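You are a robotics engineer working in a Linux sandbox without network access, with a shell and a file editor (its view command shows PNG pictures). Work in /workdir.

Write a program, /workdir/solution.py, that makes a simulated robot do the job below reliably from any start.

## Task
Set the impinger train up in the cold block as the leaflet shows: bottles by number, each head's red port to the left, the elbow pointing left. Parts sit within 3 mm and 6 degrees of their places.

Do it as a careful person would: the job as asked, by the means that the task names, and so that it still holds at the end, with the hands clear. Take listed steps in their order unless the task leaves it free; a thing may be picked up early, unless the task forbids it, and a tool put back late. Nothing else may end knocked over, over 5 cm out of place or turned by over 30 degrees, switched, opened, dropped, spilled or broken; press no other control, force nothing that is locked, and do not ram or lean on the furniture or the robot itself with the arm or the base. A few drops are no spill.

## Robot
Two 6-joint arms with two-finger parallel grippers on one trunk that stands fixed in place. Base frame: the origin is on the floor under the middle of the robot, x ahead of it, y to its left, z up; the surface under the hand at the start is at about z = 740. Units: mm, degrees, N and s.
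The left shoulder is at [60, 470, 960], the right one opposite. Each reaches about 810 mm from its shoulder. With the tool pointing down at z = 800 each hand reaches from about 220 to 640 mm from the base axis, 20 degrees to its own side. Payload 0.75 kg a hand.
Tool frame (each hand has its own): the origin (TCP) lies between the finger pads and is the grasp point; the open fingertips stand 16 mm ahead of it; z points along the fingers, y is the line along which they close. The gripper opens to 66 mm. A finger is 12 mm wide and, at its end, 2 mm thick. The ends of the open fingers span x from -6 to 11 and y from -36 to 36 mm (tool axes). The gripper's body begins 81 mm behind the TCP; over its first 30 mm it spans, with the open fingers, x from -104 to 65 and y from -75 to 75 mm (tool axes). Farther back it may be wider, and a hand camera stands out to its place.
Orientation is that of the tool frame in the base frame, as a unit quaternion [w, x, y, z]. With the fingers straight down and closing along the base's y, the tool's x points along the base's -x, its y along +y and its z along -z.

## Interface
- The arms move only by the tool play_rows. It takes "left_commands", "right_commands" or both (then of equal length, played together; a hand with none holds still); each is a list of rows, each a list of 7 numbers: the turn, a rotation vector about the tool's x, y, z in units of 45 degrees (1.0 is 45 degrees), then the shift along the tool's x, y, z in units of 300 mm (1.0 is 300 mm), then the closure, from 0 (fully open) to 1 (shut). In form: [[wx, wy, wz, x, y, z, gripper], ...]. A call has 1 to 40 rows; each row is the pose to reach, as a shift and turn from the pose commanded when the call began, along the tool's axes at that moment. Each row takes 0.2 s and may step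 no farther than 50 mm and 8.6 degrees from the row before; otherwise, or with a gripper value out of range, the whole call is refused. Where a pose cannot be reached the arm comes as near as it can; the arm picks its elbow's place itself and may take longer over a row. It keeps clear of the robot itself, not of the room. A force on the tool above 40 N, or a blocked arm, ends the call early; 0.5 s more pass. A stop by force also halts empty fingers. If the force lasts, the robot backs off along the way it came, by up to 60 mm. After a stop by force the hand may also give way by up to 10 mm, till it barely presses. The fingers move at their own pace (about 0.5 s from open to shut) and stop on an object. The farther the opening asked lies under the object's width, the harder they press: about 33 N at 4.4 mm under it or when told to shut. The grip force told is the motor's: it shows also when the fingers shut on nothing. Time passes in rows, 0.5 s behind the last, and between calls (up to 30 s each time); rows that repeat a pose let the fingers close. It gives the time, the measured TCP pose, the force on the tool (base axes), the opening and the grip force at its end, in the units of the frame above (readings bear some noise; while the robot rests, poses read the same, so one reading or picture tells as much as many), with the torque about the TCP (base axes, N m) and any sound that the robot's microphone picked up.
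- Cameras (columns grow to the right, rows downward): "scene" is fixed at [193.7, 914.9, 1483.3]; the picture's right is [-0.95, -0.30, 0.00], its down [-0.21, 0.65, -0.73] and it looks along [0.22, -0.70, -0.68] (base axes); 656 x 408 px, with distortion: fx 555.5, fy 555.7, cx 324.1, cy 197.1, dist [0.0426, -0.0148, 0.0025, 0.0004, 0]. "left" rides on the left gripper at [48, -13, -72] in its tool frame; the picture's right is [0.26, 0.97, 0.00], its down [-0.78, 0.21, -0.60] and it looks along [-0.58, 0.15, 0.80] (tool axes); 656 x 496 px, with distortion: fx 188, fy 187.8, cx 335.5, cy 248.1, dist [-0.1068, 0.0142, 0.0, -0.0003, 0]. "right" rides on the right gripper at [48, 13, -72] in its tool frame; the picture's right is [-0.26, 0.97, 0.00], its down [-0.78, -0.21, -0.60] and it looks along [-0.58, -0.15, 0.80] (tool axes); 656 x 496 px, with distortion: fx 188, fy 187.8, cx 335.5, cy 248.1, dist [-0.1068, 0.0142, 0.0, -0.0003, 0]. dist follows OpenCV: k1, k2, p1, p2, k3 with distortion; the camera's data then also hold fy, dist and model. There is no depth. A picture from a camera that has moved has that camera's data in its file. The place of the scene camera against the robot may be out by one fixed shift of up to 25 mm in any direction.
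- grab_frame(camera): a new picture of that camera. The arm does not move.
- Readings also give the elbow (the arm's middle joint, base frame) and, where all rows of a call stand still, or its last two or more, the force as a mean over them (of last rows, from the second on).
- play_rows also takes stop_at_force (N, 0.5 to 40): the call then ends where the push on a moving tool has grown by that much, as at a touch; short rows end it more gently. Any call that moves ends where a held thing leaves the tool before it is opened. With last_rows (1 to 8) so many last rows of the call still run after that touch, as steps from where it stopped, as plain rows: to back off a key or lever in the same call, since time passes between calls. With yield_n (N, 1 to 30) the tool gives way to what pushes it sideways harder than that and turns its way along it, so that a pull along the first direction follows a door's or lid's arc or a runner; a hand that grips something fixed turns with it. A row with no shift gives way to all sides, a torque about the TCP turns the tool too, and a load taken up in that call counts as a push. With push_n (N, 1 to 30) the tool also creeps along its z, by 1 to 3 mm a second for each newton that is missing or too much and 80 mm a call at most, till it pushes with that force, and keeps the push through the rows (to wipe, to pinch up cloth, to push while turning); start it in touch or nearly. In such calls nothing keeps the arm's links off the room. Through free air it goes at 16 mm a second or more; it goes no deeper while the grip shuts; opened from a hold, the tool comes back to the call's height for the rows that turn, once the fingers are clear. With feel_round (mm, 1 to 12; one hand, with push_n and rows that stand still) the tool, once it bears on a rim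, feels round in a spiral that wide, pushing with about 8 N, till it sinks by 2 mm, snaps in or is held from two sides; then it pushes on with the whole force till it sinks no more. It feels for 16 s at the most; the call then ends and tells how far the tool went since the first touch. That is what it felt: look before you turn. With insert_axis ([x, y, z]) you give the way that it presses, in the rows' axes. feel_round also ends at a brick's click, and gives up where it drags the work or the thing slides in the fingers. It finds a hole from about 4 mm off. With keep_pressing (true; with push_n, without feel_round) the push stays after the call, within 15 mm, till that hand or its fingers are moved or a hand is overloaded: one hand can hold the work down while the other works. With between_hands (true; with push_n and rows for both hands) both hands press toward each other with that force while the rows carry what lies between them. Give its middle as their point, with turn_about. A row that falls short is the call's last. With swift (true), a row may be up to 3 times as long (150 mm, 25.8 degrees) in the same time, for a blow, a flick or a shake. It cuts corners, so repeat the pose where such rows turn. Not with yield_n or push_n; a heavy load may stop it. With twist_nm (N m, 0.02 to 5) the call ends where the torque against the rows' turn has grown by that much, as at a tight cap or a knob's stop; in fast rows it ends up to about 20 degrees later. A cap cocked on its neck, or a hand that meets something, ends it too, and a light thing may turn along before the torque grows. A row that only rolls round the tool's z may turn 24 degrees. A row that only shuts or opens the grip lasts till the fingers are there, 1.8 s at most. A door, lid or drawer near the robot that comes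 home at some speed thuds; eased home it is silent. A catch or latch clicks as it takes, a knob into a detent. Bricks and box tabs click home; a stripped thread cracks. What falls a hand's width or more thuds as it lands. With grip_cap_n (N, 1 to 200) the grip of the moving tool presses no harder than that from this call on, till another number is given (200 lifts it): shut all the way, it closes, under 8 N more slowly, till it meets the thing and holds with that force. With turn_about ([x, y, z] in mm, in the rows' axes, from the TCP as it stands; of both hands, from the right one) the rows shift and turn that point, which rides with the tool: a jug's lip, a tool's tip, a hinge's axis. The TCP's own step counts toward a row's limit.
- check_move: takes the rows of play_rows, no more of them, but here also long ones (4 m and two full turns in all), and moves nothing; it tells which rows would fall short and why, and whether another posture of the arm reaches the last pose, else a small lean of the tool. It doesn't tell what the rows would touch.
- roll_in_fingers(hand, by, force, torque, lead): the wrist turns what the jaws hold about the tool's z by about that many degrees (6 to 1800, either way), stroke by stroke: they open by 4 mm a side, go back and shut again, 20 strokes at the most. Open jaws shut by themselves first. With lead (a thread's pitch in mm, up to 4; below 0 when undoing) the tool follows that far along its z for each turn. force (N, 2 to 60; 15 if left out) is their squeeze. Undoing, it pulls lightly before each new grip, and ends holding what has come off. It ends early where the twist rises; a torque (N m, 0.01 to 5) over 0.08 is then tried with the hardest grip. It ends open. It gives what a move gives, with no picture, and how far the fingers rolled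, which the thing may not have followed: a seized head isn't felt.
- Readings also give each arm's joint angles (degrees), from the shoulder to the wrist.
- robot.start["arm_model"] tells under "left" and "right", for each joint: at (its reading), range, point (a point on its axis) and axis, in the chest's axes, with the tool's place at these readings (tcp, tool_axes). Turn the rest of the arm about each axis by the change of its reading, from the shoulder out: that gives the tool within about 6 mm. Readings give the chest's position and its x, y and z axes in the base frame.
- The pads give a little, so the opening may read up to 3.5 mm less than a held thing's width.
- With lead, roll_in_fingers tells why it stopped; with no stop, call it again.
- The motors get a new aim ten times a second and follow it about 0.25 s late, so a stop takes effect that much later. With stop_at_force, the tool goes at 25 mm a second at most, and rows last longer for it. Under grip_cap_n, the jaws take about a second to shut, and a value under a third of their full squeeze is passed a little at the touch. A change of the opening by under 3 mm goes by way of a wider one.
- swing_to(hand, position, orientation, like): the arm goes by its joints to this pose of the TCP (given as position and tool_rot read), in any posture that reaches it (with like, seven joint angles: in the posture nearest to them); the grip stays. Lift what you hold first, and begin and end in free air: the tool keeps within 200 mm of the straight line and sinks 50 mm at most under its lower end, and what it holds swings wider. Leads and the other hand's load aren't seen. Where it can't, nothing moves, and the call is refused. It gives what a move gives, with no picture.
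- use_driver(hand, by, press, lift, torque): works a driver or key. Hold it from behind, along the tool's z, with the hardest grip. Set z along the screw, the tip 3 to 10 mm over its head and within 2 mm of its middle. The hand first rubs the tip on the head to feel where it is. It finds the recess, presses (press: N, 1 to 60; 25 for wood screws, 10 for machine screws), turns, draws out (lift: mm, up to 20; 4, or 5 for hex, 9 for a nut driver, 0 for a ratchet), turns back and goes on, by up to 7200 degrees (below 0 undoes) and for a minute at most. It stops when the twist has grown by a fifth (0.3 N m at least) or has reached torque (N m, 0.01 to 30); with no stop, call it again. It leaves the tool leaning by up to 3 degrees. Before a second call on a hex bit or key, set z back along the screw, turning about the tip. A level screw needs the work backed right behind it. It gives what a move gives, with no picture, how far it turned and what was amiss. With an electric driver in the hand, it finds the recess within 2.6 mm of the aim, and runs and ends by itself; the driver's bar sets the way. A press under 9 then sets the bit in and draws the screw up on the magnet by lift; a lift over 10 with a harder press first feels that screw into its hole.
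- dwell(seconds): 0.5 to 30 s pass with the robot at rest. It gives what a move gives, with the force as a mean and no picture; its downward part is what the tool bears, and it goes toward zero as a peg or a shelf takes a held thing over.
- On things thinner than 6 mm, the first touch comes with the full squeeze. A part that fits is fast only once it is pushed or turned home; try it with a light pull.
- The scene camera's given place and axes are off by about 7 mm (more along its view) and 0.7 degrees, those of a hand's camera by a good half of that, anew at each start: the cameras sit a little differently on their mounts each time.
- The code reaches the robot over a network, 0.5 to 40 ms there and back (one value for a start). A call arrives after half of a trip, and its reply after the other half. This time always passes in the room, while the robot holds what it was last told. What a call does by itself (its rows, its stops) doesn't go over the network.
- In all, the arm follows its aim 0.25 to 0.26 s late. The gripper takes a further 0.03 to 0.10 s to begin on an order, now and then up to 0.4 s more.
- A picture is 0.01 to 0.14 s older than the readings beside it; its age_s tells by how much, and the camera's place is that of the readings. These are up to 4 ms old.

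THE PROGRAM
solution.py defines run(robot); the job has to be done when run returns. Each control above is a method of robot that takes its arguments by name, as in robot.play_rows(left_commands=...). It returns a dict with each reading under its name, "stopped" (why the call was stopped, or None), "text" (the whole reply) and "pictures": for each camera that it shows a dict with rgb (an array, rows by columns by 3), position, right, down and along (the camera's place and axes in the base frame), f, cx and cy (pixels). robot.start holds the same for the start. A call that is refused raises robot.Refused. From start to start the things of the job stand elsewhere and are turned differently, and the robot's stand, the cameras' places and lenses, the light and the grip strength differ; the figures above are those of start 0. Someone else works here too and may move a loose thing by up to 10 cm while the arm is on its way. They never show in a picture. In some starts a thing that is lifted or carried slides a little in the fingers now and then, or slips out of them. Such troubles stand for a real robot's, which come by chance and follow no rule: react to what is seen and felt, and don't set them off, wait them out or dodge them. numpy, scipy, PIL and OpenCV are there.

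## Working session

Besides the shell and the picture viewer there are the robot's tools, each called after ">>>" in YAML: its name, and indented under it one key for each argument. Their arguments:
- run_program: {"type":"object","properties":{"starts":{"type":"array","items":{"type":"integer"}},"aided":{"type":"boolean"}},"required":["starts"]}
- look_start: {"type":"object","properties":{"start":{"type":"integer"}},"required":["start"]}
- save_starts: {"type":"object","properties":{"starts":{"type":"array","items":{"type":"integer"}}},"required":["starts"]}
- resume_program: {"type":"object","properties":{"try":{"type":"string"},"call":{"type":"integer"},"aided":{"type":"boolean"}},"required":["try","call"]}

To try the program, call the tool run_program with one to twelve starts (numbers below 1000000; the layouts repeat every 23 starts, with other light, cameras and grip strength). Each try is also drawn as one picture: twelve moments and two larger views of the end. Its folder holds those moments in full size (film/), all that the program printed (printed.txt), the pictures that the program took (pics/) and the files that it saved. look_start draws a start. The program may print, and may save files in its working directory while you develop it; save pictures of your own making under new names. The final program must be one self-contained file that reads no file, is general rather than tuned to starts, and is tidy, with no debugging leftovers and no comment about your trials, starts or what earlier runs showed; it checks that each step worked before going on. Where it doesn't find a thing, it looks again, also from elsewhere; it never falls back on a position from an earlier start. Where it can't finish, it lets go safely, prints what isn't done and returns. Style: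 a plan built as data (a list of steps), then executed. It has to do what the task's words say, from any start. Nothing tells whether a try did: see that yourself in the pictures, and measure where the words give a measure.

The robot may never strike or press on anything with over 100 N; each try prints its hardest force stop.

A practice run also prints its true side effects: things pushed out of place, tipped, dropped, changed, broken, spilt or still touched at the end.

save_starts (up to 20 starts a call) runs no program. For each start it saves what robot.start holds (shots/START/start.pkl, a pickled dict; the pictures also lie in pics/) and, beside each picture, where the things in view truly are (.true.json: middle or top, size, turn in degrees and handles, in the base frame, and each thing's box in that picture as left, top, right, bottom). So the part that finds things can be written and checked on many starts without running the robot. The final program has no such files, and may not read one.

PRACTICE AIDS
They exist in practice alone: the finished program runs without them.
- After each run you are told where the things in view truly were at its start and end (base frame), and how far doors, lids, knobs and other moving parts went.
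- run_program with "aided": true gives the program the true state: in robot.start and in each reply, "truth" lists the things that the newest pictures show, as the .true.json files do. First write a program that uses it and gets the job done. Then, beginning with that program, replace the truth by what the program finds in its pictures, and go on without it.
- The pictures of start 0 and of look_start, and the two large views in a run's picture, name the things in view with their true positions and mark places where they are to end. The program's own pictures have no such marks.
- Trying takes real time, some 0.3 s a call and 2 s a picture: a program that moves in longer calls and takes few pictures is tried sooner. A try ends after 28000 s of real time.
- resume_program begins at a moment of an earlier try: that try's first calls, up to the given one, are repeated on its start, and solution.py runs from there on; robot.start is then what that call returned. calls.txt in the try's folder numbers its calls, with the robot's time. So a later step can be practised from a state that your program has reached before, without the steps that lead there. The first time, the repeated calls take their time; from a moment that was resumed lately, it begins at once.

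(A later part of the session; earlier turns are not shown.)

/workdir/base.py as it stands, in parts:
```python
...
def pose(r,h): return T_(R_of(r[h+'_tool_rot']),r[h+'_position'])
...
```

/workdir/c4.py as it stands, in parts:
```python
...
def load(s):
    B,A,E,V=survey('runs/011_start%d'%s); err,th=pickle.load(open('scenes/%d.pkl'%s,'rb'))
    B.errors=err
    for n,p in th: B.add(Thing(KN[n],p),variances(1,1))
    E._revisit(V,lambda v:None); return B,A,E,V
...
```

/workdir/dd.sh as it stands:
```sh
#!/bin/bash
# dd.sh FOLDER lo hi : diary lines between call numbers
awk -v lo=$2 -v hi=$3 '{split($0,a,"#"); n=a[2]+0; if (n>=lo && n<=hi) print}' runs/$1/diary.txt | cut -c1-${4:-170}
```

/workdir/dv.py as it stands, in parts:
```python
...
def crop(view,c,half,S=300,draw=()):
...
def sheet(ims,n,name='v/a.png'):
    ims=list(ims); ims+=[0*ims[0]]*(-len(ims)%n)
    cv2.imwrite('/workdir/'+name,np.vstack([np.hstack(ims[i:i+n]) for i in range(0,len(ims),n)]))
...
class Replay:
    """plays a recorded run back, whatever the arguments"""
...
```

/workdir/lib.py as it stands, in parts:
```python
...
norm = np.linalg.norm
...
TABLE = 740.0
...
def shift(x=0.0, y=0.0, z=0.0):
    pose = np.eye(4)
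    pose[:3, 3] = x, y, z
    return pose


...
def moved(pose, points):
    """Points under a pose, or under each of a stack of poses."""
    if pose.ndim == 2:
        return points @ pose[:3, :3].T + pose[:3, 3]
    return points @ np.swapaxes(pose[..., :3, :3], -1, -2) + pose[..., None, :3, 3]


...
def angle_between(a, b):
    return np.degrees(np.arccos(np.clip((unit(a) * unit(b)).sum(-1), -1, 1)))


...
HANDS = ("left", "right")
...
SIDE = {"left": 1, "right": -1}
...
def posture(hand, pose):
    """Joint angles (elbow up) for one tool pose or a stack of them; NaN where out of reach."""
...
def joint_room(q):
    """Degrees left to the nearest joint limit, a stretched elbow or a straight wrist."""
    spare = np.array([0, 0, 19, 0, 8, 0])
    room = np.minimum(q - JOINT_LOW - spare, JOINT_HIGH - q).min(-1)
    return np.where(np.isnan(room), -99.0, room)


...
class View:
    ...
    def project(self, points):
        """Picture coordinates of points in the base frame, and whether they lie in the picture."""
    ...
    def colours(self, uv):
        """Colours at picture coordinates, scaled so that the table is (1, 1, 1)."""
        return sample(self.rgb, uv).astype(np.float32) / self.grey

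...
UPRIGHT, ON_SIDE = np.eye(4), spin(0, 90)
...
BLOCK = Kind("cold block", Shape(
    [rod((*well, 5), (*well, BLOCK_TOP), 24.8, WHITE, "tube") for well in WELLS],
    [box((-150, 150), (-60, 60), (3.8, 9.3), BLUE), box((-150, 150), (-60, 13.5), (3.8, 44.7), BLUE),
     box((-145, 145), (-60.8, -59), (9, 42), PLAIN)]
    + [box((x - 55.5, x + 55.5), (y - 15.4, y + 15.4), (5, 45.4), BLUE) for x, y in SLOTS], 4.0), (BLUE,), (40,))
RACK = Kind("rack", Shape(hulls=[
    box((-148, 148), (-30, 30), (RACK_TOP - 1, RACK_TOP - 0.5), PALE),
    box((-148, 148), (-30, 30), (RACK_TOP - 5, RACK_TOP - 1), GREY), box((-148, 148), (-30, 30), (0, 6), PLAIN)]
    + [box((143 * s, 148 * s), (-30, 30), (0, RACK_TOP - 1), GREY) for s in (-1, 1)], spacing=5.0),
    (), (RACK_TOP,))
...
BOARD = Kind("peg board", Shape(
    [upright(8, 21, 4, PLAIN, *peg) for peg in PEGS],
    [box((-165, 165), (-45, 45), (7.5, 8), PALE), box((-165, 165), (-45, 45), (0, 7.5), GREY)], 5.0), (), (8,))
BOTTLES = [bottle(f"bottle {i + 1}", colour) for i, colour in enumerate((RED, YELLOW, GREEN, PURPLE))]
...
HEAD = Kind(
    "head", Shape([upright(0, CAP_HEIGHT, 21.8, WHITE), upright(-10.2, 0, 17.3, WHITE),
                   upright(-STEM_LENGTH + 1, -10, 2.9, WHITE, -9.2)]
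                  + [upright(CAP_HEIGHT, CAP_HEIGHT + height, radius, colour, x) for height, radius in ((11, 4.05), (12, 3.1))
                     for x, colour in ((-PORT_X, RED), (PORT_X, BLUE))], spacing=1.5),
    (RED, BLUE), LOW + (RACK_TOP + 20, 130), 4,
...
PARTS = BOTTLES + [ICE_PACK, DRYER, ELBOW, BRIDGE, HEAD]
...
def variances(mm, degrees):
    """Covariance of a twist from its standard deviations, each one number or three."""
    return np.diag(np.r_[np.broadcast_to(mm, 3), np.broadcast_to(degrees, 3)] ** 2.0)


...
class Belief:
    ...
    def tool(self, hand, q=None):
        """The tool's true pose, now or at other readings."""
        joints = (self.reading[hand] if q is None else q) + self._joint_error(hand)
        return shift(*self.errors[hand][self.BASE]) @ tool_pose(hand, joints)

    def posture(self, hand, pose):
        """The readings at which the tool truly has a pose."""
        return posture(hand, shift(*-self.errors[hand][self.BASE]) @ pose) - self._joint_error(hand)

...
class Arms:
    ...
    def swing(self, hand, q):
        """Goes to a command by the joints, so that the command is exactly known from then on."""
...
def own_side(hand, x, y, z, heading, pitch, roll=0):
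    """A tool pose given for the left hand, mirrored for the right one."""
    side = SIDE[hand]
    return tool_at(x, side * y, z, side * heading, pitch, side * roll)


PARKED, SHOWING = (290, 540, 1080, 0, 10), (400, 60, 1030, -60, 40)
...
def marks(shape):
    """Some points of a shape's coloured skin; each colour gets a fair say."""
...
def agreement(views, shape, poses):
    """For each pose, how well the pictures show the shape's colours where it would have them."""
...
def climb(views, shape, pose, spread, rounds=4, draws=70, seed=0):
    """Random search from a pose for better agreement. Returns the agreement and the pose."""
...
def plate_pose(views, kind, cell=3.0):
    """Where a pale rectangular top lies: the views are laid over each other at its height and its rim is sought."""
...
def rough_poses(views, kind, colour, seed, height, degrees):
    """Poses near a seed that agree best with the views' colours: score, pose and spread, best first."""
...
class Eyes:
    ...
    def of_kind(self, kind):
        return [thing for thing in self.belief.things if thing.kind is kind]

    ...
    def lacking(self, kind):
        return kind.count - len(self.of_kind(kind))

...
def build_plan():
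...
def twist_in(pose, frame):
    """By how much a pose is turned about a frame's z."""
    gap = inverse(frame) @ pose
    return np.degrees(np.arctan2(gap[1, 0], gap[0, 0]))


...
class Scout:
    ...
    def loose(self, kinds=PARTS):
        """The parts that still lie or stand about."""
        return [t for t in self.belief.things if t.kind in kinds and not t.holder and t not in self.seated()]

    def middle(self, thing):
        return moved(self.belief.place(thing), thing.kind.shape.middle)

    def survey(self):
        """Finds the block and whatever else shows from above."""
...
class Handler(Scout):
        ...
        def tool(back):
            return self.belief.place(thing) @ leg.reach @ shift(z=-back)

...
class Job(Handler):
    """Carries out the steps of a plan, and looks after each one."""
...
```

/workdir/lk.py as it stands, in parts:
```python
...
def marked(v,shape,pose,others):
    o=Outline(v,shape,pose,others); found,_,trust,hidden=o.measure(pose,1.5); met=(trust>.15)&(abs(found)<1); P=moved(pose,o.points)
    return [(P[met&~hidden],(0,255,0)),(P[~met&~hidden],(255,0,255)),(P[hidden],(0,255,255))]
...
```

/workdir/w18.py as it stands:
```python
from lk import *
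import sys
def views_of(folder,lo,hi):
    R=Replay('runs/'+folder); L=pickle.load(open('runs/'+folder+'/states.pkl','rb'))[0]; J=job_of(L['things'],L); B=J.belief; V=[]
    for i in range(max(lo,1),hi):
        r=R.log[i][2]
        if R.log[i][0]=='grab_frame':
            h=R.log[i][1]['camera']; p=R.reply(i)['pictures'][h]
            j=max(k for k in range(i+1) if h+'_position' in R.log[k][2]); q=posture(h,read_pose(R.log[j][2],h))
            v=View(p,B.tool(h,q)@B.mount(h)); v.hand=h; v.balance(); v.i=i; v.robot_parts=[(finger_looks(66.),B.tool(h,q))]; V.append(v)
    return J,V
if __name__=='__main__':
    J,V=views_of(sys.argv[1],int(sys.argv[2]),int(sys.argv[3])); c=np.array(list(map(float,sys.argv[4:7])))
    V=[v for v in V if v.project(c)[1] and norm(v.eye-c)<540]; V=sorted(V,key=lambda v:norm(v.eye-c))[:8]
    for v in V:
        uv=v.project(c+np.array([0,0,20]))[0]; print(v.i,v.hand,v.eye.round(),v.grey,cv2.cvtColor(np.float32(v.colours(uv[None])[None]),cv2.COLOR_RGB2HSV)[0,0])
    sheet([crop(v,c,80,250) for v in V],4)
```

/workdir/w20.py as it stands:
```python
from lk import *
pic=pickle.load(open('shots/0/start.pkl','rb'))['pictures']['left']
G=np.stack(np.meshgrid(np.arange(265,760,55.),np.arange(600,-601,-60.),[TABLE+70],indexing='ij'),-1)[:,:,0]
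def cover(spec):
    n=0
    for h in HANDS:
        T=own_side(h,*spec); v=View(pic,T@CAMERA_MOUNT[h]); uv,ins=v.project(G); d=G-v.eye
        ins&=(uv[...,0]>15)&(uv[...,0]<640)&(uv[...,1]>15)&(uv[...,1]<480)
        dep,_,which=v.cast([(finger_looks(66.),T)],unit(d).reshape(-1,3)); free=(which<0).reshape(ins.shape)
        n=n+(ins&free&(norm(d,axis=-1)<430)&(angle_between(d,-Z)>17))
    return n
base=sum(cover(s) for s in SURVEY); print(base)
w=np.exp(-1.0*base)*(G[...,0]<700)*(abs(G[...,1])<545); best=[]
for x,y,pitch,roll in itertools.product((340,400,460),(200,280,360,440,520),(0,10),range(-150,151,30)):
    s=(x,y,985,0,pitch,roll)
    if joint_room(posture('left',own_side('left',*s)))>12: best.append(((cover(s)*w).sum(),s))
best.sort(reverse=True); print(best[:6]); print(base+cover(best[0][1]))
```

```bash
cd /workdir && export OMP_NUM_THREADS=1 && cat >> w20.py <<'E'
base=base+cover(best[0][1]); w=np.exp(-1.0*base)*(G[...,0]<700)*(abs(G[...,1])<545); w[0]*=3; best=[]
for x,y,pitch,roll in itertools.product((300,340,400,460),(120,200,280,360,440,520),(0,10),range(-150,151,30)):
    s=(x,y,985,0,pitch,roll)
    if joint_room(posture('left',own_side('left',*s)))>12: best.append(((cover(s)*w).sum(),s))
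best.sort(reverse=True); print(best[:6]); print(base+cover(best[0][1]))
E
python w20.py | tail -10; cat all1.sh; ./dd.sh 031_start50 100 720 130 | grep -v "trim\|^ *[0-9.]* #[0-9]* *\(line\|sink\|press\|swing\|push_home\)" | awk '/head onto bottle 2/{f=1} f' | head -120
```

```text
[(np.float64(8.036861962226602), (400, 280, 985, 0, 0, -120)), (np.float64(7.44508932979967), (340, 280, 985, 0, 10, -120)), (np.float64(7.437615834860395), (460, 360, 985, 0, 0, -120)), (np.float64(7.3843690006547735), (400, 280, 985, 0, 0, -30)), (np.float64(7.286052859212018), (400, 360, 985, 0, 10, 150)), (np.float64(7.170162510187334), (400, 280, 985, 0, 10, -90))]
[[1 3 3 4 4 3 3 5 3 4 6 4 3 6 3 3 4 4 3 3 1]
 [2 5 5 5 5 5 5 6 4 5 4 5 4 6 5 5 5 5 5 5 2]
 [3 4 5 5 5 4 3 5 4 4 4 4 4 5 3 4 5 5 5 4 3]
 [2 3 4 5 4 3 4 5 4 4 4 4 4 5 4 3 4 5 4 3 2]
 [2 2 4 5 4 3 4 5 3 4 4 4 3 5 4 3 4 5 4 2 2]
 [2 3 3 4 6 7 4 3 3 4 4 4 3 3 4 7 6 4 3 3 2]
 [3 5 5 5 3 3 3 4 4 4 4 4 4 4 3 3 3 5 5 5 3]
 [1 3 4 3 4 3 3 3 3 3 2 3 3 3 3 3 4 3 4 3 1]
 [1 2 2 2 3 4 3 3 2 3 4 3 2 3 3 4 3 2 2 2 1]]
export OMP_NUM_THREADS=1
(python c1.py runs/011_start{0,2,4,5,7,8} > /tmp/a.txt 2>&1 & python c1.py runs/011_start{9,13,14,15,19,22} > /tmp/b.txt 2>&1; wait); cat /tmp/a.txt /tmp/b.txt | cut -c1-420
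1167.9 #479 ===== head onto bottle 2 cpu 190
1167.9 #479 route 6.7 right h4 o20 > left h0 o58 [ 408. -106.  760.] tilt 77 pitch 33 skew 0 [-10.  17.  55.]
1183.6 #483   look colk:0.96/72(0.7,0.1) head:0.85/125(0.4,0.0)
1185.3 #485   look colk:0.89/66(0.1,0.1) head:0.81/100(13.5,2.4)
1185.3 #485 TROUBLE in do the head has moved
1187.0 #486 ===== head onto bottle 2 cpu 192
1187.0 #486 route 6.3 right h4 o20 > left h0 o58 [ 406. -112.  771.] tilt 79 pitch 32 skew 0 [ 0. 20. 55.]
1190.0 #488   look colk:0.99/74(0.1,0.0) head:0.77/120(1.1,0.9)
1196.1 #492   look colk:0.93/60(0.5,0.0) head:0.72/118(0.4,0.9)
1202.3 #495   shut 6 0.1
1206.0 #499   look *head:0.77/64(6.8,3.6) colk:1.00/67(0.3,0.0)
1206.0 #499 route 4.5 right h4 o20 > left h0 o58
1216.2 #502   look *head:NO0.05/98(0.0,0.0) colk:?1.00/13(0.0,0.0)
1216.2 #502 TROUBLE in do the head doesn't sit in the fingers as it did
1218.4 #503   shut 0 0.1
1218.4 #503 LOSE head
1218.4 #503 ===== head onto bottle 2 cpu 195
1218.4 #503 search ['head']
1244.3 #511 lacking []
1244.3 #511 route 10.7 left h5 o20 > right h0 o58 [757. 144. 784.] tilt 83 pitch 57 skew 0 [ 0.  0. 55.]
1262.4 #515   look head:NO0.11/183(0.0,0.0) head:?0.44/112(0.0,0.0)
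1266.2 #518   look head:NO0.24/147(0.0,0.0) head:?0.49/61(0.0,0.0)
1266.2 #518 TROUBLE in do the head is not to be seen where it was
1268.1 #519 ===== head onto bottle 2 cpu 201
1268.1 #519 confirm head
1274.6 #521   look pegd:NO0.00/136(0.0,0.0) head:NO0.05/226(0.0,0.0) head:NO0.14/197(0.0,0.0)
1277.1 #523   look pegd:NO0.00/90(0.0,0.0) colk:?0.00/0(0.0,0.0) head:?0.41/121(0.0,0.0) head:NO0.34/188(0.0,0.0)
1280.1 #525   look pegd:NO0.14/317(0.0,0.0) colk:0.96/70(2.7,0.3) head:NO0.34/166(0.0,0.0) head:NO0.27/184(0.0,0.0)
1280.1 #525 LOSE head
1280.1 #525 confirm head
1284.2 #527   look head:NO0.35/249(0.0,0.0)
1286.6 #529   look pegd:NO0.00/107(0.0,0.0) head:NO0.36/217(0.0,0.0)
1290.1 #531   look pegd:NO0.38/293(0.0,0.0) colk:0.97/61(1.9,0.2) head:NO0.07/222(0.0,0.0)
1290.1 #531 LOSE head
1290.1 #531 search ['head']
1298.5 #537 lacking ['head']
1307.3 #543 lacking ['head']
1346.0 #567 lacking []
1346.0 #567 route 7.1 right h5 o20 > left h0 o58 [ 412. -147.  767.] tilt 93 pitch 43 skew 0 [ -0. -80.  83.]
1361.0 #570   look colk:0.92/51(1.0,0.1) head:?0.48/65(0.0,0.0)
1365.1 #573   look head:0.82/28(2.9,2.7)
1371.5 #576   shut 6 0.0
1372.8 #577 TROUBLE in do the head has escaped the fingers
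1374.7 #578 ===== head onto bottle 2 cpu 217
1374.7 #578 confirm head
1385.0 #581   look head:?0.54/88(0.0,0.0)
1395.2 #584   look colk:0.93/42(0.9,0.1)
1399.5 #586   look 
1399.5 #586 route 8.2 right h4 o20 > left h0 o58 [ 284. -174.  761.] tilt 77 pitch 38 skew 0 [ 0.  0. 55.]
1408.4 #588   look colk:1.00/113(0.3,0.0) head:0.96/224(0.7,0.5)
1412.2 #591   look colk:1.00/60(0.3,0.0) head:0.83/241(0.9,0.5)
1422.0 #596   shut 6 5.5
1423.7 #598   look *head:0.92/132(0.6,2.0) colk:?1.00/8(0.0,0.0)
1423.7 #598 route 4.7 right h4 o20 > left h0 o58
1434.0 #601   look *head:0.82/141(0.2,1.5) colk:0.96/81(1.1,0.1)
1442.1 #604   look colk:?1.00/8(0.0,0.0) rack:NO0.36/331(0.0,0.0) *head:0.93/133(4.3,1.7) head:NO0.25/55(0.0,0.0)
1444.1 #606   look colk:?1.00/13(0.0,0.0) rack:NO0.29/298(0.0,0.0) *head:0.90/140(1.7,1.6)
1447.7 #608   shut 44 42.5
1451.0 #611   look *head:0.74/175(1.0,1.6) colk:?1.00/9(0.0,0.0) rack:NO0.37/258(0.0,0.0) head:NO0.35/66(0.0,0.0)
1451.0 #611 route 0.5 left h0 o58
1465.8 #615   look *head:0.76/192(0.4,0.7) colk:1.00/94(1.0,0.1) bot2:0.97/69(0.1,0.0)
1467.2 #617   look *head:0.71/193(0.2,0.3) colk:1.00/92(0.3,0.0) bot2:0.97/69(0.1,0.1)
1471.2 #620   look *head:0.74/166(0.1,0.3) colk:0.96/76(0.3,0.0) bot2:0.98/56(0.1,0.0)
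1474.5 #623   look *head:?0.64/161(0.0,0.0) colk:0.96/73(0.4,0.0) bot2:0.98/62(0.1,0.0)
1480.9 #629   look *head:0.79/149(0.7,0.8) colk:0.98/66(0.1,0.1) bot2:1.00/66(0.5,0.3)
1484.4 #632   look colk:0.99/82(0.2,0.0) head:0.92/158(2.0,2.2)
1484.4 #632   SEAT [ 0.5 -0.6  1. ] 2.7 deg
1484.4 #632 ===== head onto bottle 3 cpu 225
1484.4 #632 confirm head
1491.0 #634   look head:?0.52/76(0.0,0.0)
1501.2 #637   look colk:0.95/42(0.5,0.0)
1505.5 #639   look 
1505.5 #639 route 8.0 right h5 o20 > left h0 o58 [ 411. -148.  766.] tilt 90 pitch 45 skew 0 [ -0. -80.  83.]
1515.5 #641   look colk:0.88/66(0.5,0.0) head:?0.61/57(0.0,0.0)
1519.5 #644   look colk:?0.60/10(0.0,0.0) head:NO0.38/47(0.0,0.0) head:0.81/26(3.1,4.7)
1525.5 #647   shut 6 0.1
1530.6 #651   look *head:NO0.40/35(0.0,0.0) colk:0.96/79(0.3,0.0) rack:NO0.35/126(0.0,0.0)
1530.6 #651 TROUBLE in do the head doesn't sit in the fingers as it did
1532.9 #652   shut 0 0.1
1532.9 #652 LOSE head
1532.9 #652 ===== head onto bottle 3 cpu 229
1532.9 #652 search ['head']
1543.9 #658 lacking ['head']
1585.7 #683 lacking []
1585.7 #683 route 6.6 left h4 o20 > right h0 o58 [ 407. -107.  763.] tilt 76 pitch 35 skew 0 [ 0. 20. 55.]
1601.0 #686   look colk:0.98/96(0.9,0.2) head:0.92/125(0.9,2.6)
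1603.1 #688   look colk:0.96/92(0.3,0.1) head:0.87/110(1.1,0.5)
1606.8 #690   shut 6 5.7
1610.6 #694   look *head:0.97/72(2.5,2.0) colk:1.00/77(0.6,0.1)
1610.6 #694 route 4.6 left h4 o20 > right h0 o58
1617.9 #696   look *head:0.82/62(6.1,2.8) colk:?1.00/11(0.0,0.0)
1624.8 #699   look colk:NO0.12/60(0.0,0.0) *head:0.90/146(8.3,7.8)
1626.7 #701   look colk:NO0.19/59(0.0,0.0) *head:0.90/157(0.2,0.2)
1630.3 #703   shut 44 42.4
1633.7 #706   look *head:0.70/193(0.8,3.4) colk:NO0.38/34(0.0,0.0)
1633.7 #706 route 0.5 right h0 o58
1644.9 #709   look *head:?0.61/223(0.0,0.0) colk:0.99/72(0.8,0.1) bot3:0.77/82(0.1,0.0)
1648.3 #712   look *head:?0.59/221(0.0,0.0) colk:0.94/72(0.2,0.0) bot3:0.84/91(0.0,0.0)
1650.6 #714   look *head:0.65/155(0.4,1.0) colk:0.95/41(0.2,0.0) bot3:0.92/119(0.1,0.1)
1652.1 #716   look *head:0.69/147(0.3,0.8) colk:0.97/39(0.1,0.0) bot3:0.99/122(0.1,0.1)
```

```bash
cd /workdir && export OMP_NUM_THREADS=1 && python - <<'E'
import json,pickle,numpy as np
d=json.load(open('shots/4/pics/000_scene.true.json')); d=d if isinstance(d,list) else d.get('things',d)
print([ (t.get('name')) for t in d] if isinstance(d,list) else d.keys())
from lk import *
import glob
for f in sorted(glob.glob('runs/03[01]_start*/states.pkl')):
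    S=pickle.load(open(f,'rb'))[0]; g=lambda n:[(p[:2,3].round().tolist(),round((twist_in(p,UPRIGHT)+90)%180-90)) for k,p,h in S['things'] if k==n]
    print(f[5:16],'board',g('peg board'),'rack',g('rack'))
ims=[cv2.resize(cv2.imread('shots/%d/pics/000_scene.png'%s),None,fx=.5,fy=.5,interpolation=cv2.INTER_AREA) for s in (4,9,12,14,17,21)]
sheet(ims,3)
E
```

```text
['cold block', 'red impinger bottle', 'yellow impinger bottle', 'green impinger bottle', 'purple impinger bottle', 'impinger head', 'impinger head', 'impinger head', 'impinger head', 'bridge tube', 'bridge tube', 'bridge tube', 'inlet elbow', 'drying tube', 'ice pack', 'ice pack']
030_start10 board [([401.0, -223.0], -5)] rack [([470.0, -114.0], 1)]
030_start13 board [([474.0, -207.0], 1)] rack [([469.0, -84.0], 2)]
030_start16 board [([428.0, -220.0], 0)] rack [([438.0, -123.0], 1)]
030_start19 board [([477.0, -368.0], 0)] rack [([471.0, -258.0], 0)]
030_start23 board [([562.0, -157.0], -1)] rack [([456.0, -28.0], 3)]
030_start25 board [([428.0, -222.0], 0)] rack [([446.0, -107.0], 4)]
030_start26 board [([475.0, -179.0], -1)] rack [([471.0, -70.0], -1)]
030_start29 board [([478.0, -224.0], 0)] rack [([471.0, -109.0], -5)]
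030_start31 board [([481.0, -322.0], 0)] rack [([479.0, -231.0], 0)]
030_start35 board [([510.0, -262.0], -1)] rack [([503.0, -138.0], -4)]
030_start37 board [([492.0, -399.0], -5)] rack [([478.0, -257.0], 0)]
030_start9/ board [([527.0, -371.0], 0)] rack [([510.0, -275.0], -1)]
031_start28 board [([482.0, -224.0], -1)] rack [([478.0, -114.0], -1)]
031_start33 board [([401.0, -223.0], -5)] rack [([469.0, -114.0], 1)]
031_start50 board [([609.0, 101.0], -68)] rack [([473.0, -161.0], -1)]
031_start58 board [([510.0, -262.0], -1)] rack [([503.0, -138.0], -4)]
```

View /workdir/v/a.png

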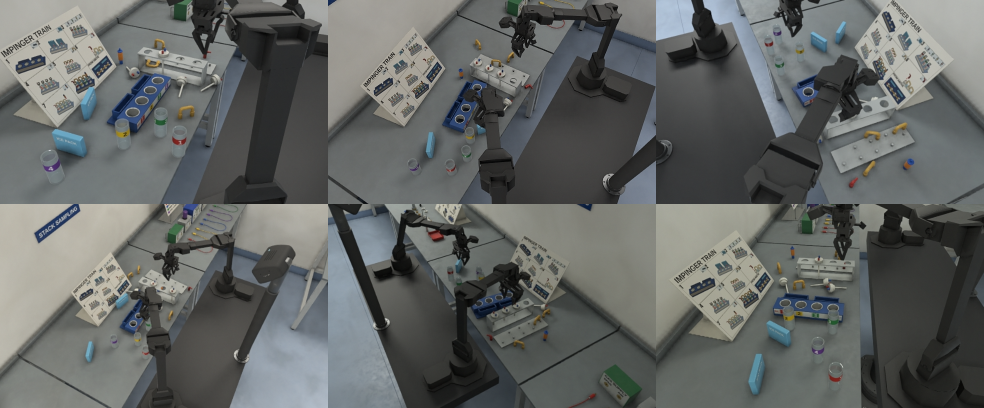

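```bash
cd /workdir && export OMP_NUM_THREADS=1 && cat > w21.py <<'E'
from w18 import *
J,V=views_of(sys.argv[1],0,29); B=J.belief
known=[(t.kind.shape,t.pose) for t in B.things if t.kind is BLOCK]
xs,ys=np.arange(820,240,-1.5),np.arange(450,-480,-1.5); G=np.stack(np.meshgrid(xs,ys,[TABLE+8],indexing='ij'),-1)[:,:,0]
acc=0;tot=1e-6
for v in V:
    uv,ins=v.project(G); c=v.colours(uv); w=ins*(c.min(-1)>.5)/(1+(norm(G-v.eye,axis=-1)/300)**6); acc=acc+c*w[...,None]; tot=tot+w
cv2.imwrite('v/a.png',np.clip(acc/tot[...,None]*130,0,255)[...,::-1].astype(np.uint8))
print(plate_pose(V,BOARD)[:2,3])
E
python w21.py 031_start50
```

```text
[ 480. -273.]
```

View /workdir/v/a.png

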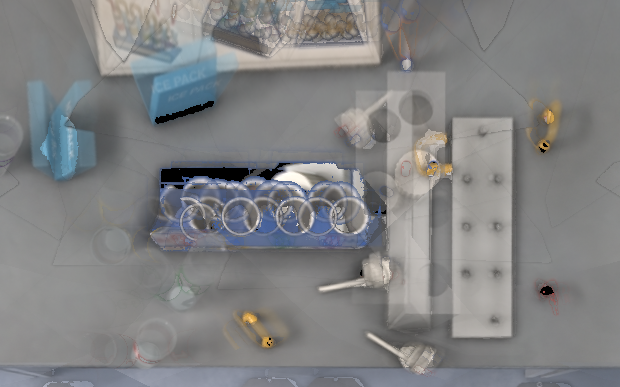

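```bash
cd /workdir && export OMP_NUM_THREADS=1 && cat > w22.py <<'E'
from lk import *
import lib
def surveyed(folder):
    R=Replay('runs/'+folder); J=Job(R,build_plan())
    for hand in sorted(HANDS, key=lambda h: -SIDE[h] * J.belief.tool(h)[1, 3]): J.arms.swing(hand, posture(hand, own_side(hand, *PARKED)))
    return J
if __name__=='__main__':
    J=surveyed(sys.argv[1]); old=lib.plate_pose; tr=J.eyes.track
    def pp(views,kind):
        r=old(views,kind); print(kind.name,r[:2,3],twist_in(r,UPRIGHT),{h:J.belief.errors[h][:6].round(1) for h in HANDS}); return r
    def track(v,t,*a):
        r=tr(v,t,*a); f=J.eyes.last_fit
        if t.kind in (BOARD,RACK,BLOCK) and f: print('  ',t.kind.name,v.hand,r,'%.2f/%d'%(f.support,f.expected),end=';')
        return r
    lib.plate_pose=pp; J.eyes.track=track; J.survey(); print({h:J.belief.errors[h][:6].round(1) for h in HANDS})
E
python w22.py 031_start50; head -8 runs/031_start50/diary.txt
```

```text
   cold block right None 0.63/241;   cold block left True 1.00/226;   cold block right True 0.99/231;   cold block left True 0.98/168;   cold block left True 1.00/107;   cold block left True 0.79/189;   cold block right True 0.78/45;rack [ 465. -162.] 2.0 {'left': array([ 0.7, -0.3,  0.6,  1.1, -1.6,  1. ]), 'right': array([ 1.2, -1.3,  2.2, -0.4, -2.1,  4. ])}
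peg board [603. 105.] 108.0 {'left': array([ 0.7, -0.3,  0.6,  1.1, -1.6,  1. ]), 'right': array([ 1.2, -1.3,  2.2, -0.4, -2.1,  4. ])}
   rack left True 0.95/319;   peg board left True 0.66/251;   rack left True 0.89/288;   peg board left False 0.32/325;   rack left True 0.69/51;   peg board left None 0.56/241;   peg board left False 0.09/326;   peg board left False 0.05/96;   rack right True 0.96/207;   peg board right False 0.40/199;   rack right True 0.98/248;   peg board right True 0.69/292;   rack right False 0.10/288;   rack right True 1.00/126;   peg board right False 0.33/115;   rack right None 0.42/100;   rack right None 0.62/90;{'left': array([ 0.1,  0.4, -0.6,  1.3, -0.9,  1. ]), 'right': array([ 0.4, -1.4,  2.8, -0.7, -3.8,  2.8])}
   0.0 #0 swing right
   1.9 #1 swing left
  44.4 #28 lacking ['bottle 1', 'bottle 3', 'elbow', 'bridge', 'head']
  44.4 #28 search ['bottle 1', 'bottle 3', 'elbow', 'bridge', 'head']
  83.5 #34 lacking ['bottle 1', 'bottle 3', 'elbow', 'head']
 109.2 #42 lacking ['bottle 1', 'bottle 3', 'elbow', 'head']
 127.0 #48 lacking ['bottle 1', 'bottle 3', 'elbow', 'head']
 152.9 #56 lacking ['bottle 1', 'bottle 3', 'elbow', 'head']
```

```bash
cd /workdir && export OMP_NUM_THREADS=1 && cat > w23.py <<'E'
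"""survey regression on recorded runs"""
from w22 import *
NAMES={'red impinger bottle':'bottle 1','yellow impinger bottle':'bottle 2','green impinger bottle':'bottle 3','purple impinger bottle':'bottle 4','impinger head':'head','bridge tube':'bridge','inlet elbow':'elbow','drying tube':'drying tube','ice pack':'ice pack','cold block':'cold block'}
for folder in sys.argv[1:]:
    J=surveyed(folder); t0=time.time(); R=J.arms.robot
    try: J.survey()
    except SystemExit as e: print(folder,e)
    T={}
    for n,k,r in R.log[:40]:
        for t in r.get('truth') or ():
            if t['name'] in NAMES and 'middle' in t: T[(NAMES[t['name']],)+tuple(np.round(np.array(t['middle'])/8))]=np.array(t['middle'])
    false=[(t.kind.name,J.middle(t).round().tolist()) for t in J.loose() if min([norm(J.middle(t)-m) for k,m in T.items() if k[0]==t.kind.name],default=99)>28]
    print(folder,'%.0fs'%(time.time()-t0),'lack',[k.name+'*%d'%J.eyes.lacking(k) for k in PARTS+[RACK,BOARD] if J.eyes.lacking(k)],'board',[t.pose[:2,3].round().tolist() for t in J.eyes.of_kind(BOARD)],'FALSE' if false else '',*false,flush=True)
E
cat > all3.sh <<'E'
export OMP_NUM_THREADS=1
(python w23.py ${A:-030_start9 030_start10 030_start13 030_start16 030_start19 030_start23 030_start25 030_start26} > /tmp/a.txt 2>&1 & python w23.py ${B:-030_start29 030_start31 030_start35 030_start37 031_start28 031_start33 031_start50 031_start58} > /tmp/b.txt 2>&1; wait); cat /tmp/a.txt /tmp/b.txt | cut -c1-300
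E
bash all3.sh
```

```text
030_start9 20s lack [] board [[527.0, -371.0]] FALSE ('ice pack', [574.0, 227.0, 778.0]) ('ice pack', [396.0, 6.0, 777.0]) ('bottle 1', [423.0, 273.0, 791.0]) ('bottle 2', [435.0, 97.0, 789.0]) ('bottle 3', [398.0, 183.0, 789.0]) ('bottle 4', [565.0, 351.0, 792.0]) ('drying tube', [696.0, -207.0, 77
030_start10 26s lack ['bottle 3*1', 'head*1'] board [[401.0, -223.0]] FALSE ('ice pack', [604.0, 256.0, 775.0]) ('ice pack', [498.0, 364.0, 776.0]) ('bottle 1', [270.0, 385.0, 791.0]) ('bottle 2', [362.0, 351.0, 790.0]) ('bottle 4', [277.0, 469.0, 790.0]) ('drying tube', [588.0, 40.0, 779.0]) ('elbo
030_start13 22s lack [] board [[474.0, -207.0]] FALSE ('ice pack', [632.0, 372.0, 778.0]) ('ice pack', [468.0, 586.0, 777.0]) ('bottle 1', [310.0, 403.0, 789.0]) ('bottle 2', [332.0, 157.0, 790.0]) ('bottle 3', [379.0, 363.0, 790.0]) ('bottle 4', [392.0, 259.0, 790.0]) ('drying tube', [511.0, -176.0
030_start16 17s lack ['bottle 1*1'] board [[428.0, -219.0]] FALSE ('ice pack', [357.0, 201.0, 778.0]) ('ice pack', [573.0, 349.0, 778.0]) ('bottle 2', [447.0, 380.0, 791.0]) ('bottle 3', [278.0, 342.0, 790.0]) ('bottle 4', [310.0, 409.0, 791.0]) ('drying tube', [515.0, -337.0, 780.0]) ('elbow', [322
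030_start19 19s lack [] board [[477.0, -368.0]] FALSE ('ice pack', [351.0, -11.0, 777.0]) ('ice pack', [466.0, 347.0, 777.0]) ('bottle 1', [359.0, 355.0, 791.0]) ('bottle 2', [583.0, 228.0, 790.0]) ('bottle 3', [346.0, 94.0, 790.0]) ('bottle 4', [387.0, 233.0, 790.0]) ('drying tube', [759.0, -323.0,
030_start23 19s lack [] board [[562.0, -157.0]] FALSE ('ice pack', [351.0, 226.0, 778.0]) ('ice pack', [554.0, 478.0, 777.0]) ('bottle 1', [333.0, 455.0, 791.0]) ('bottle 2', [464.0, 435.0, 791.0]) ('bottle 3', [335.0, 361.0, 791.0]) ('bottle 4', [501.0, 576.0, 791.0]) ('drying tube', [527.0, -274.0
030_start25 25s lack ['head*1'] board [[427.0, -222.0]] FALSE ('ice pack', [594.0, 410.0, 779.0]) ('ice pack', [563.0, 279.0, 778.0]) ('bottle 1', [280.0, 313.0, 790.0]) ('bottle 2', [479.0, 328.0, 791.0]) ('bottle 3', [316.0, 143.0, 791.0]) ('bottle 4', [408.0, 447.0, 792.0]) ('drying tube', [629.0
030_start26 23s lack ['head*1'] board [[475.0, -180.0]] FALSE ('ice pack', [553.0, 458.0, 778.0]) ('ice pack', [656.0, 332.0, 779.0]) ('bottle 1', [325.0, 391.0, 789.0]) ('bottle 2', [418.0, 315.0, 790.0]) ('bottle 3', [326.0, 299.0, 789.0]) ('bottle 4', [447.0, 394.0, 791.0]) ('drying tube', [480.0
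030_start29 19s lack [] board [[478.0, -224.0]] FALSE ('ice pack', [695.0, 466.0, 779.0]) ('ice pack', [541.0, 355.0, 778.0]) ('bottle 1', [375.0, 333.0, 791.0]) ('bottle 2', [482.0, 323.0, 791.0]) ('bottle 3', [402.0, 435.0, 792.0]) ('bottle 4', [472.0, 485.0, 792.0]) ('drying tube', [486.0, -344.0
030_start31 27s lack [] board [[481.0, -322.0]] FALSE ('ice pack', [630.0, 380.0, 779.0]) ('ice pack', [534.0, 248.0, 777.0]) ('bottle 1', [356.0, 433.0, 791.0]) ('bottle 2', [383.0, 206.0, 790.0]) ('bottle 3', [341.0, 314.0, 791.0]) ('bottle 4', [439.0, 296.0, 790.0]) ('drying tube', [556.0, -430.0
030_start35 23s lack ['head*1'] board [[510.0, -262.0]] FALSE ('ice pack', [685.0, 362.0, 778.0]) ('ice pack', [546.0, 343.0, 778.0]) ('bottle 1', [301.0, 410.0, 791.0]) ('bottle 2', [425.0, 302.0, 791.0]) ('bottle 3', [303.0, 255.0, 791.0]) ('bottle 4', [366.0, 470.0, 791.0]) ('drying tube', [578.0
030_start37 19s lack [] board [[492.0, -399.0]] FALSE ('ice pack', [613.0, 368.0, 777.0]) ('ice pack', [660.0, -58.0, 777.0]) ('bottle 1', [308.0, 222.0, 790.0]) ('bottle 2', [397.0, 166.0, 790.0]) ('bottle 3', [392.0, 34.0, 790.0]) ('bottle 4', [518.0, 242.0, 788.0]) ('drying tube', [491.0, -308.0,
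031_start28 25s lack ['head*2'] board [[482.0, -223.0]] FALSE ('ice pack', [610.0, 482.0, 778.0]) ('ice pack', [653.0, 338.0, 779.0]) ('bottle 1', [362.0, 469.0, 791.0]) ('bottle 2', [494.0, 345.0, 791.0]) ('bottle 3', [353.0, 306.0, 791.0]) ('bottle 4', [586.0, 344.0, 791.0]) ('drying tube', [631.0
031_start33 23s lack ['bottle 3*1', 'bottle 4*1', 'head*1'] board [[401.0, -223.0]] FALSE ('ice pack', [498.0, 365.0, 776.0]) ('ice pack', [604.0, 257.0, 775.0]) ('bottle 1', [271.0, 386.0, 790.0]) ('bottle 2', [362.0, 351.0, 792.0]) ('drying tube', [587.0, 40.0, 779.0]) ('elbow', [291.0, -213.0, 76
031_start50 26s lack ['bottle 1*1', 'bottle 3*1', 'elbow*1', 'bridge*1', 'head*2'] board [[607.0, 99.0]] FALSE ('ice pack', [601.0, 358.0, 779.0]) ('ice pack', [660.0, 173.0, 778.0]) ('bottle 2', [460.0, 272.0, 791.0]) ('bottle 4', [576.0, 457.0, 792.0]) ('drying tube', [717.0, -161.0, 782.0]) ('bri
031_start58 24s lack ['head*1'] board [[510.0, -262.0]] FALSE ('ice pack', [547.0, 343.0, 778.0]) ('ice pack', [686.0, 362.0, 778.0]) ('bottle 1', [301.0, 410.0, 791.0]) ('bottle 2', [425.0, 302.0, 791.0]) ('bottle 3', [304.0, 255.0, 791.0]) ('bottle 4', [366.0, 470.0, 791.0]) ('drying tube', [578.0
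```

```bash
cd /workdir && export OMP_NUM_THREADS=1 && cat h3.py | head -12 && cat > w24.py <<'E'
from w22 import *
for folder in sys.argv[1:]:
    J=surveyed(folder); old=lib.identify; fa=J.eyes.find; log=[]
    def ident(views,kind,colour,seed,known):
        r=old(views,kind,colour,seed,known); log.append((kind,seed.round(),r and (round(float(r[0]),2),round(r[1].support,2),int(r[1].expected),moved(r[1].pose,kind.shape.middle).round()))); return r
    lib.identify=ident; J.survey(); lib.identify=old
    for k,s,r in log:
        if J.eyes.lacking(k) and k is not HEAD: print(folder,k.name,s,r)
E
(python w24.py 031_start50 030_start16 > /tmp/a.txt 2>&1 & python w24.py 031_start33 > /tmp/b.txt 2>&1; wait); cat /tmp/a.txt /tmp/b.txt
```

```text
import pickle,sys,numpy as np
def truths(folder,name,lo=0,hi=1e9):
    L=pickle.load(open('runs/%s/log.pkl'%folder,'rb')); last=None
    for i,(n,k,r) in enumerate(L):
        if n=='grab_frame' and lo<=i<=hi and 'truth' in r:
            T=r['truth']; T=T['things'] if isinstance(T,dict) else T
            c=sorted((tuple(int(x) for x in t['centre']),int(t.get('tilt',0)),int(t.get('yaw',0))) for t in T if name in t['name'])
            if c!=last: print(i,c)
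            last=c
if __name__=='__main__': truths(sys.argv[1],sys.argv[2],*map(int,sys.argv[3:]))
031_start50 bottle 1 [ 365. -370.  766.] None
031_start50 bottle 1 [445. 165. 766.] (0.37, np.float64(0.29), 97, array([459., 137., 763.]))
031_start50 bottle 1 [270. 235. 801.] (0.64, np.float64(0.5), 768, array([284., 231., 791.]))
031_start50 bottle 1 [745. 120. 804.] None
031_start50 bottle 1 [ 390. -135.  765.] None
031_start50 bottle 1 [600. -75. 765.] None
031_start50 bottle 3 [360. 175. 799.] None
031_start50 bottle 3 [440.  20. 766.] None
031_start50 bottle 3 [740.  70. 780.] None
031_start50 elbow [455. 170. 756.] None
031_start50 elbow [ 370. -370.  758.] (0.7, np.float64(0.42), 400, array([ 367., -374.,  756.]))
031_start50 elbow [610. -70. 761.] None
031_start50 elbow [275. 235. 798.] None
031_start50 elbow [ 395. -130.  760.] None
031_start50 elbow [745. 120. 793.] None
031_start50 bridge [ 585. -195.  757.] (0.81, np.float64(0.59), 278, array([ 590., -205.,  741.]))
031_start50 bridge [330.  70. 769.] (1.11, np.float64(0.79), 569, array([322.,  64., 767.]))
031_start50 bridge [ 625. -370.  762.] (0.67, np.float64(0.49), 612, array([ 620., -366.,  761.]))
031_start50 bridge [455.  95. 756.] None
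031_start50 bridge [755. -45. 761.] None
031_start50 bridge [745.  95. 790.] None
031_start50 bridge [815.  75. 763.] None
030_start16 bottle 1 [ 325. -300.  766.] None
030_start16 bottle 1 [405. 210. 766.] None
030_start16 bottle 1 [295. 490. 800.] None
030_start16 bottle 1 [360. -45. 765.] None
030_start16 bottle 1 [695. 210. 795.] None
031_start33 bottle 3 [295. 200. 798.] (0.55, np.float64(0.44), 707, array([301., 208., 791.]))
031_start33 bottle 3 [365.  70. 767.] None
031_start33 bottle 4 [360.   5. 767.] None
031_start33 bottle 4 [255. 480. 781.] None
031_start33 bottle 4 [585.  40. 796.] None
031_start33 bottle 4 [705.  85. 780.] None
```

```bash
cd /workdir && export OMP_NUM_THREADS=1 && sed -i "s/        for t in r.get('truth') or ():/        for t in (r['truth']['things'] if isinstance(r.get('truth'),dict) else r.get('truth') or ()):/; s/'middle' in t/'centre' in t/; s/t\['middle'\]/t['centre']/g" w23.py && cat > w25.py <<'E'
from w22 import *
ims=[]
for folder,kind,at in (('031_start50',BOTTLES[2],(360,175)),('030_start16',BOTTLES[0],(295,490)),('031_start33',BOTTLES[2],(295,200))):
    J=surveyed(folder); old=lib.identify
    class Stop(BaseException): pass
    def ident(views,k,colour,seed,known):
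        if k is kind and norm(seed[:2]-at)<8:
            rough=rough_poses(views,k,colour,seed,4,(6,6,8)); print(folder,[(round(float(s),2),round(p[2,2],1),p[:3,3].round().tolist()) for s,p,_ in rough[:3]])
            P=shift(*seed[:2],TABLE); s,P=climb(views,k.shape,P,variances((10,10,.1),(.1,.1,1)),5,200); print('  best upright %.2f'%s,P[:3,3].round(),[(v.hand[0],int(norm(v.eye-seed)),int(angle_between(v.eye-seed,Z)),round(float(agreement([v],k.shape,P[None])[0]),2)) for v in views])
            for v in views: ims.append(crop(v,seed,70,220,marked(v,k.shape,P,known)))
            ims.extend([0*ims[0]]*(4-len(views))); raise Stop
        return old(views,k,colour,seed,known)
    lib.identify=ident
    try: J.survey()
    except Stop: pass
    lib.identify=old
sheet(ims,4)
E
python w25.py
```

```text
031_start50 [(0.06, np.float64(1.0), [369.0, 179.0, 740.0]), (-0.22, np.float64(0.1), [424.0, 184.0, 790.0]), (-0.25, np.float64(-0.1), [378.0, 111.0, 770.0])]
  best upright 0.07 [368. 179. 740.] [('l', 289, 30, 0.08), ('l', 300, 33, 0.1), ('r', 360, 47, 0.05), ('r', 380, 55, -0.07)]
030_start16 [(0.09, np.float64(1.0), [301.0, 496.0, 741.0]), (-0.22, np.float64(0.0), [292.0, 544.0, 798.0]), (-0.25, np.float64(-0.1), [323.0, 415.0, 800.0])]
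  best upright 0.10 [293. 499. 740.] [('l', 335, 41, 0.11), ('l', 381, 49, 0.6), ('l', 254, 12, -0.12), ('r', 614, 66, -0.18)]
031_start33 [(0.21, np.float64(1.0), [302.0, 207.0, 739.0]), (-0.31, np.float64(-0.0), [316.0, 133.0, 769.0]), (-0.36, np.float64(-0.0), [334.0, 262.0, 795.0])]
  best upright 0.17 [299. 208. 740.] [('l', 272, 22, 0.07), ('l', 276, 26, 0.06), ('r', 373, 47, 0.31), ('l', 404, 51, 0.2)]
```

View /workdir/v/a.png

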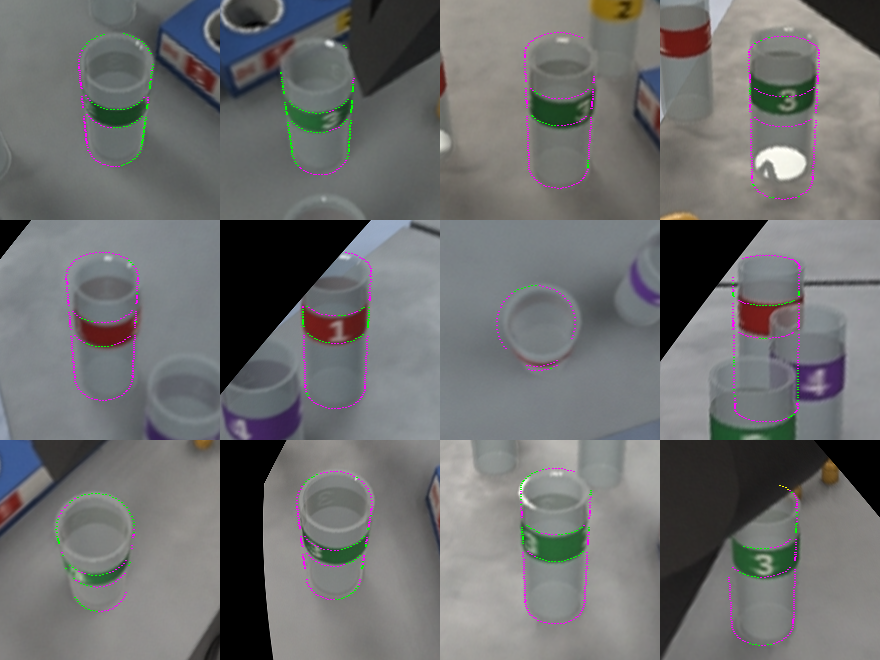

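```bash
cd /workdir && export OMP_NUM_THREADS=1 && grep -n "def skin" -A32 src/s2_shapes.py && python - <<'E'
from lk import *
for k in PARTS:
    p,n,c,w=marks(k.shape); print(k.name,len(p),{int(x):(int((c==x).sum()),int((abs(n[c==x,2])>.9).sum())) for x in set(c)})
p,n,c,w=marks(BOTTLES[0].shape); print(np.unique(p[:,2].round(),return_counts=True))
E
```

```text
142:    def skin(self, spacing):
143-        """Points on the outer surface about that far apart, with their normals and colours."""
144-        if spacing not in self._skins:
145-            patches = [self._rod_skin(r, spacing) for r in self.rods]
146-            patches += [self._hull_skin(h[0], *b, spacing) for h, b in zip(self.hulls, self.bodies)]
147-            points, normals = (np.vstack(part) for part in zip(*patches))
148-            colours = np.repeat(self.colour, [len(p) for p, _ in patches])
149-            outer = self.distance(points + 0.3 * normals) > 0.1
150-            self._skins[spacing] = points[outer], normals[outer], colours[outer]
151-        return self._skins[spacing]
152-
153-    @staticmethod
154-    def _rod_skin(cylinder, spacing):
155-        a, b, radius, _, form = cylinder
156-        axes = frame_along(b - a)
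157-
158-        def ring(r):
159-            turn = np.linspace(0, 2 * np.pi, max(6, int(2 * np.pi * r / spacing) + 1), endpoint=False)
160-            return np.c_[np.cos(turn), np.sin(turn), 0 * turn] @ axes.T
161-
162-        stations = np.linspace(a, b, int(norm(b - a) / spacing) + 2)
163-        points = [centre + radius * ring(radius) for centre in stations]
164-        normals = [ring(radius)] * len(stations)
165-        for r in np.arange(radius - spacing / 2, 0, -spacing) if form == "solid" else ():
166-            points += [a + r * ring(r), b + r * ring(r)]
167-            normals += [0 * ring(r) - axes[:, 2], 0 * ring(r) + axes[:, 2]]
168-        return np.vstack(points), np.vstack(normals)
169-
170-    @staticmethod
171-    def _hull_skin(corners, planes, edges, spacing):
172-        points, normals = [], []
173-        for a, b, first, second in edges:
174-            points.append(np.linspace(a, b, int(norm(b - a) / spacing) + 2))
bottle 1 142 {6: (142, 0)}
bottle 2 142 {8: (142, 0)}
bottle 3 142 {9: (142, 0)}
bottle 4 142 {12: (142, 0)}
ice pack 347 {10: (347, 54)}
drying tube 296 {11: (144, 35), 7: (152, 8)}
elbow 156 {6: (156, 34)}
bridge 230 {8: (230, 41)}
head 302 {2: (204, 65), 11: (49, 6), 6: (49, 6)}
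(array([60., 63., 65., 68., 71., 74., 76., 79., 82.]), array([15, 14, 15, 15, 18, 16, 13, 18, 18]))
```

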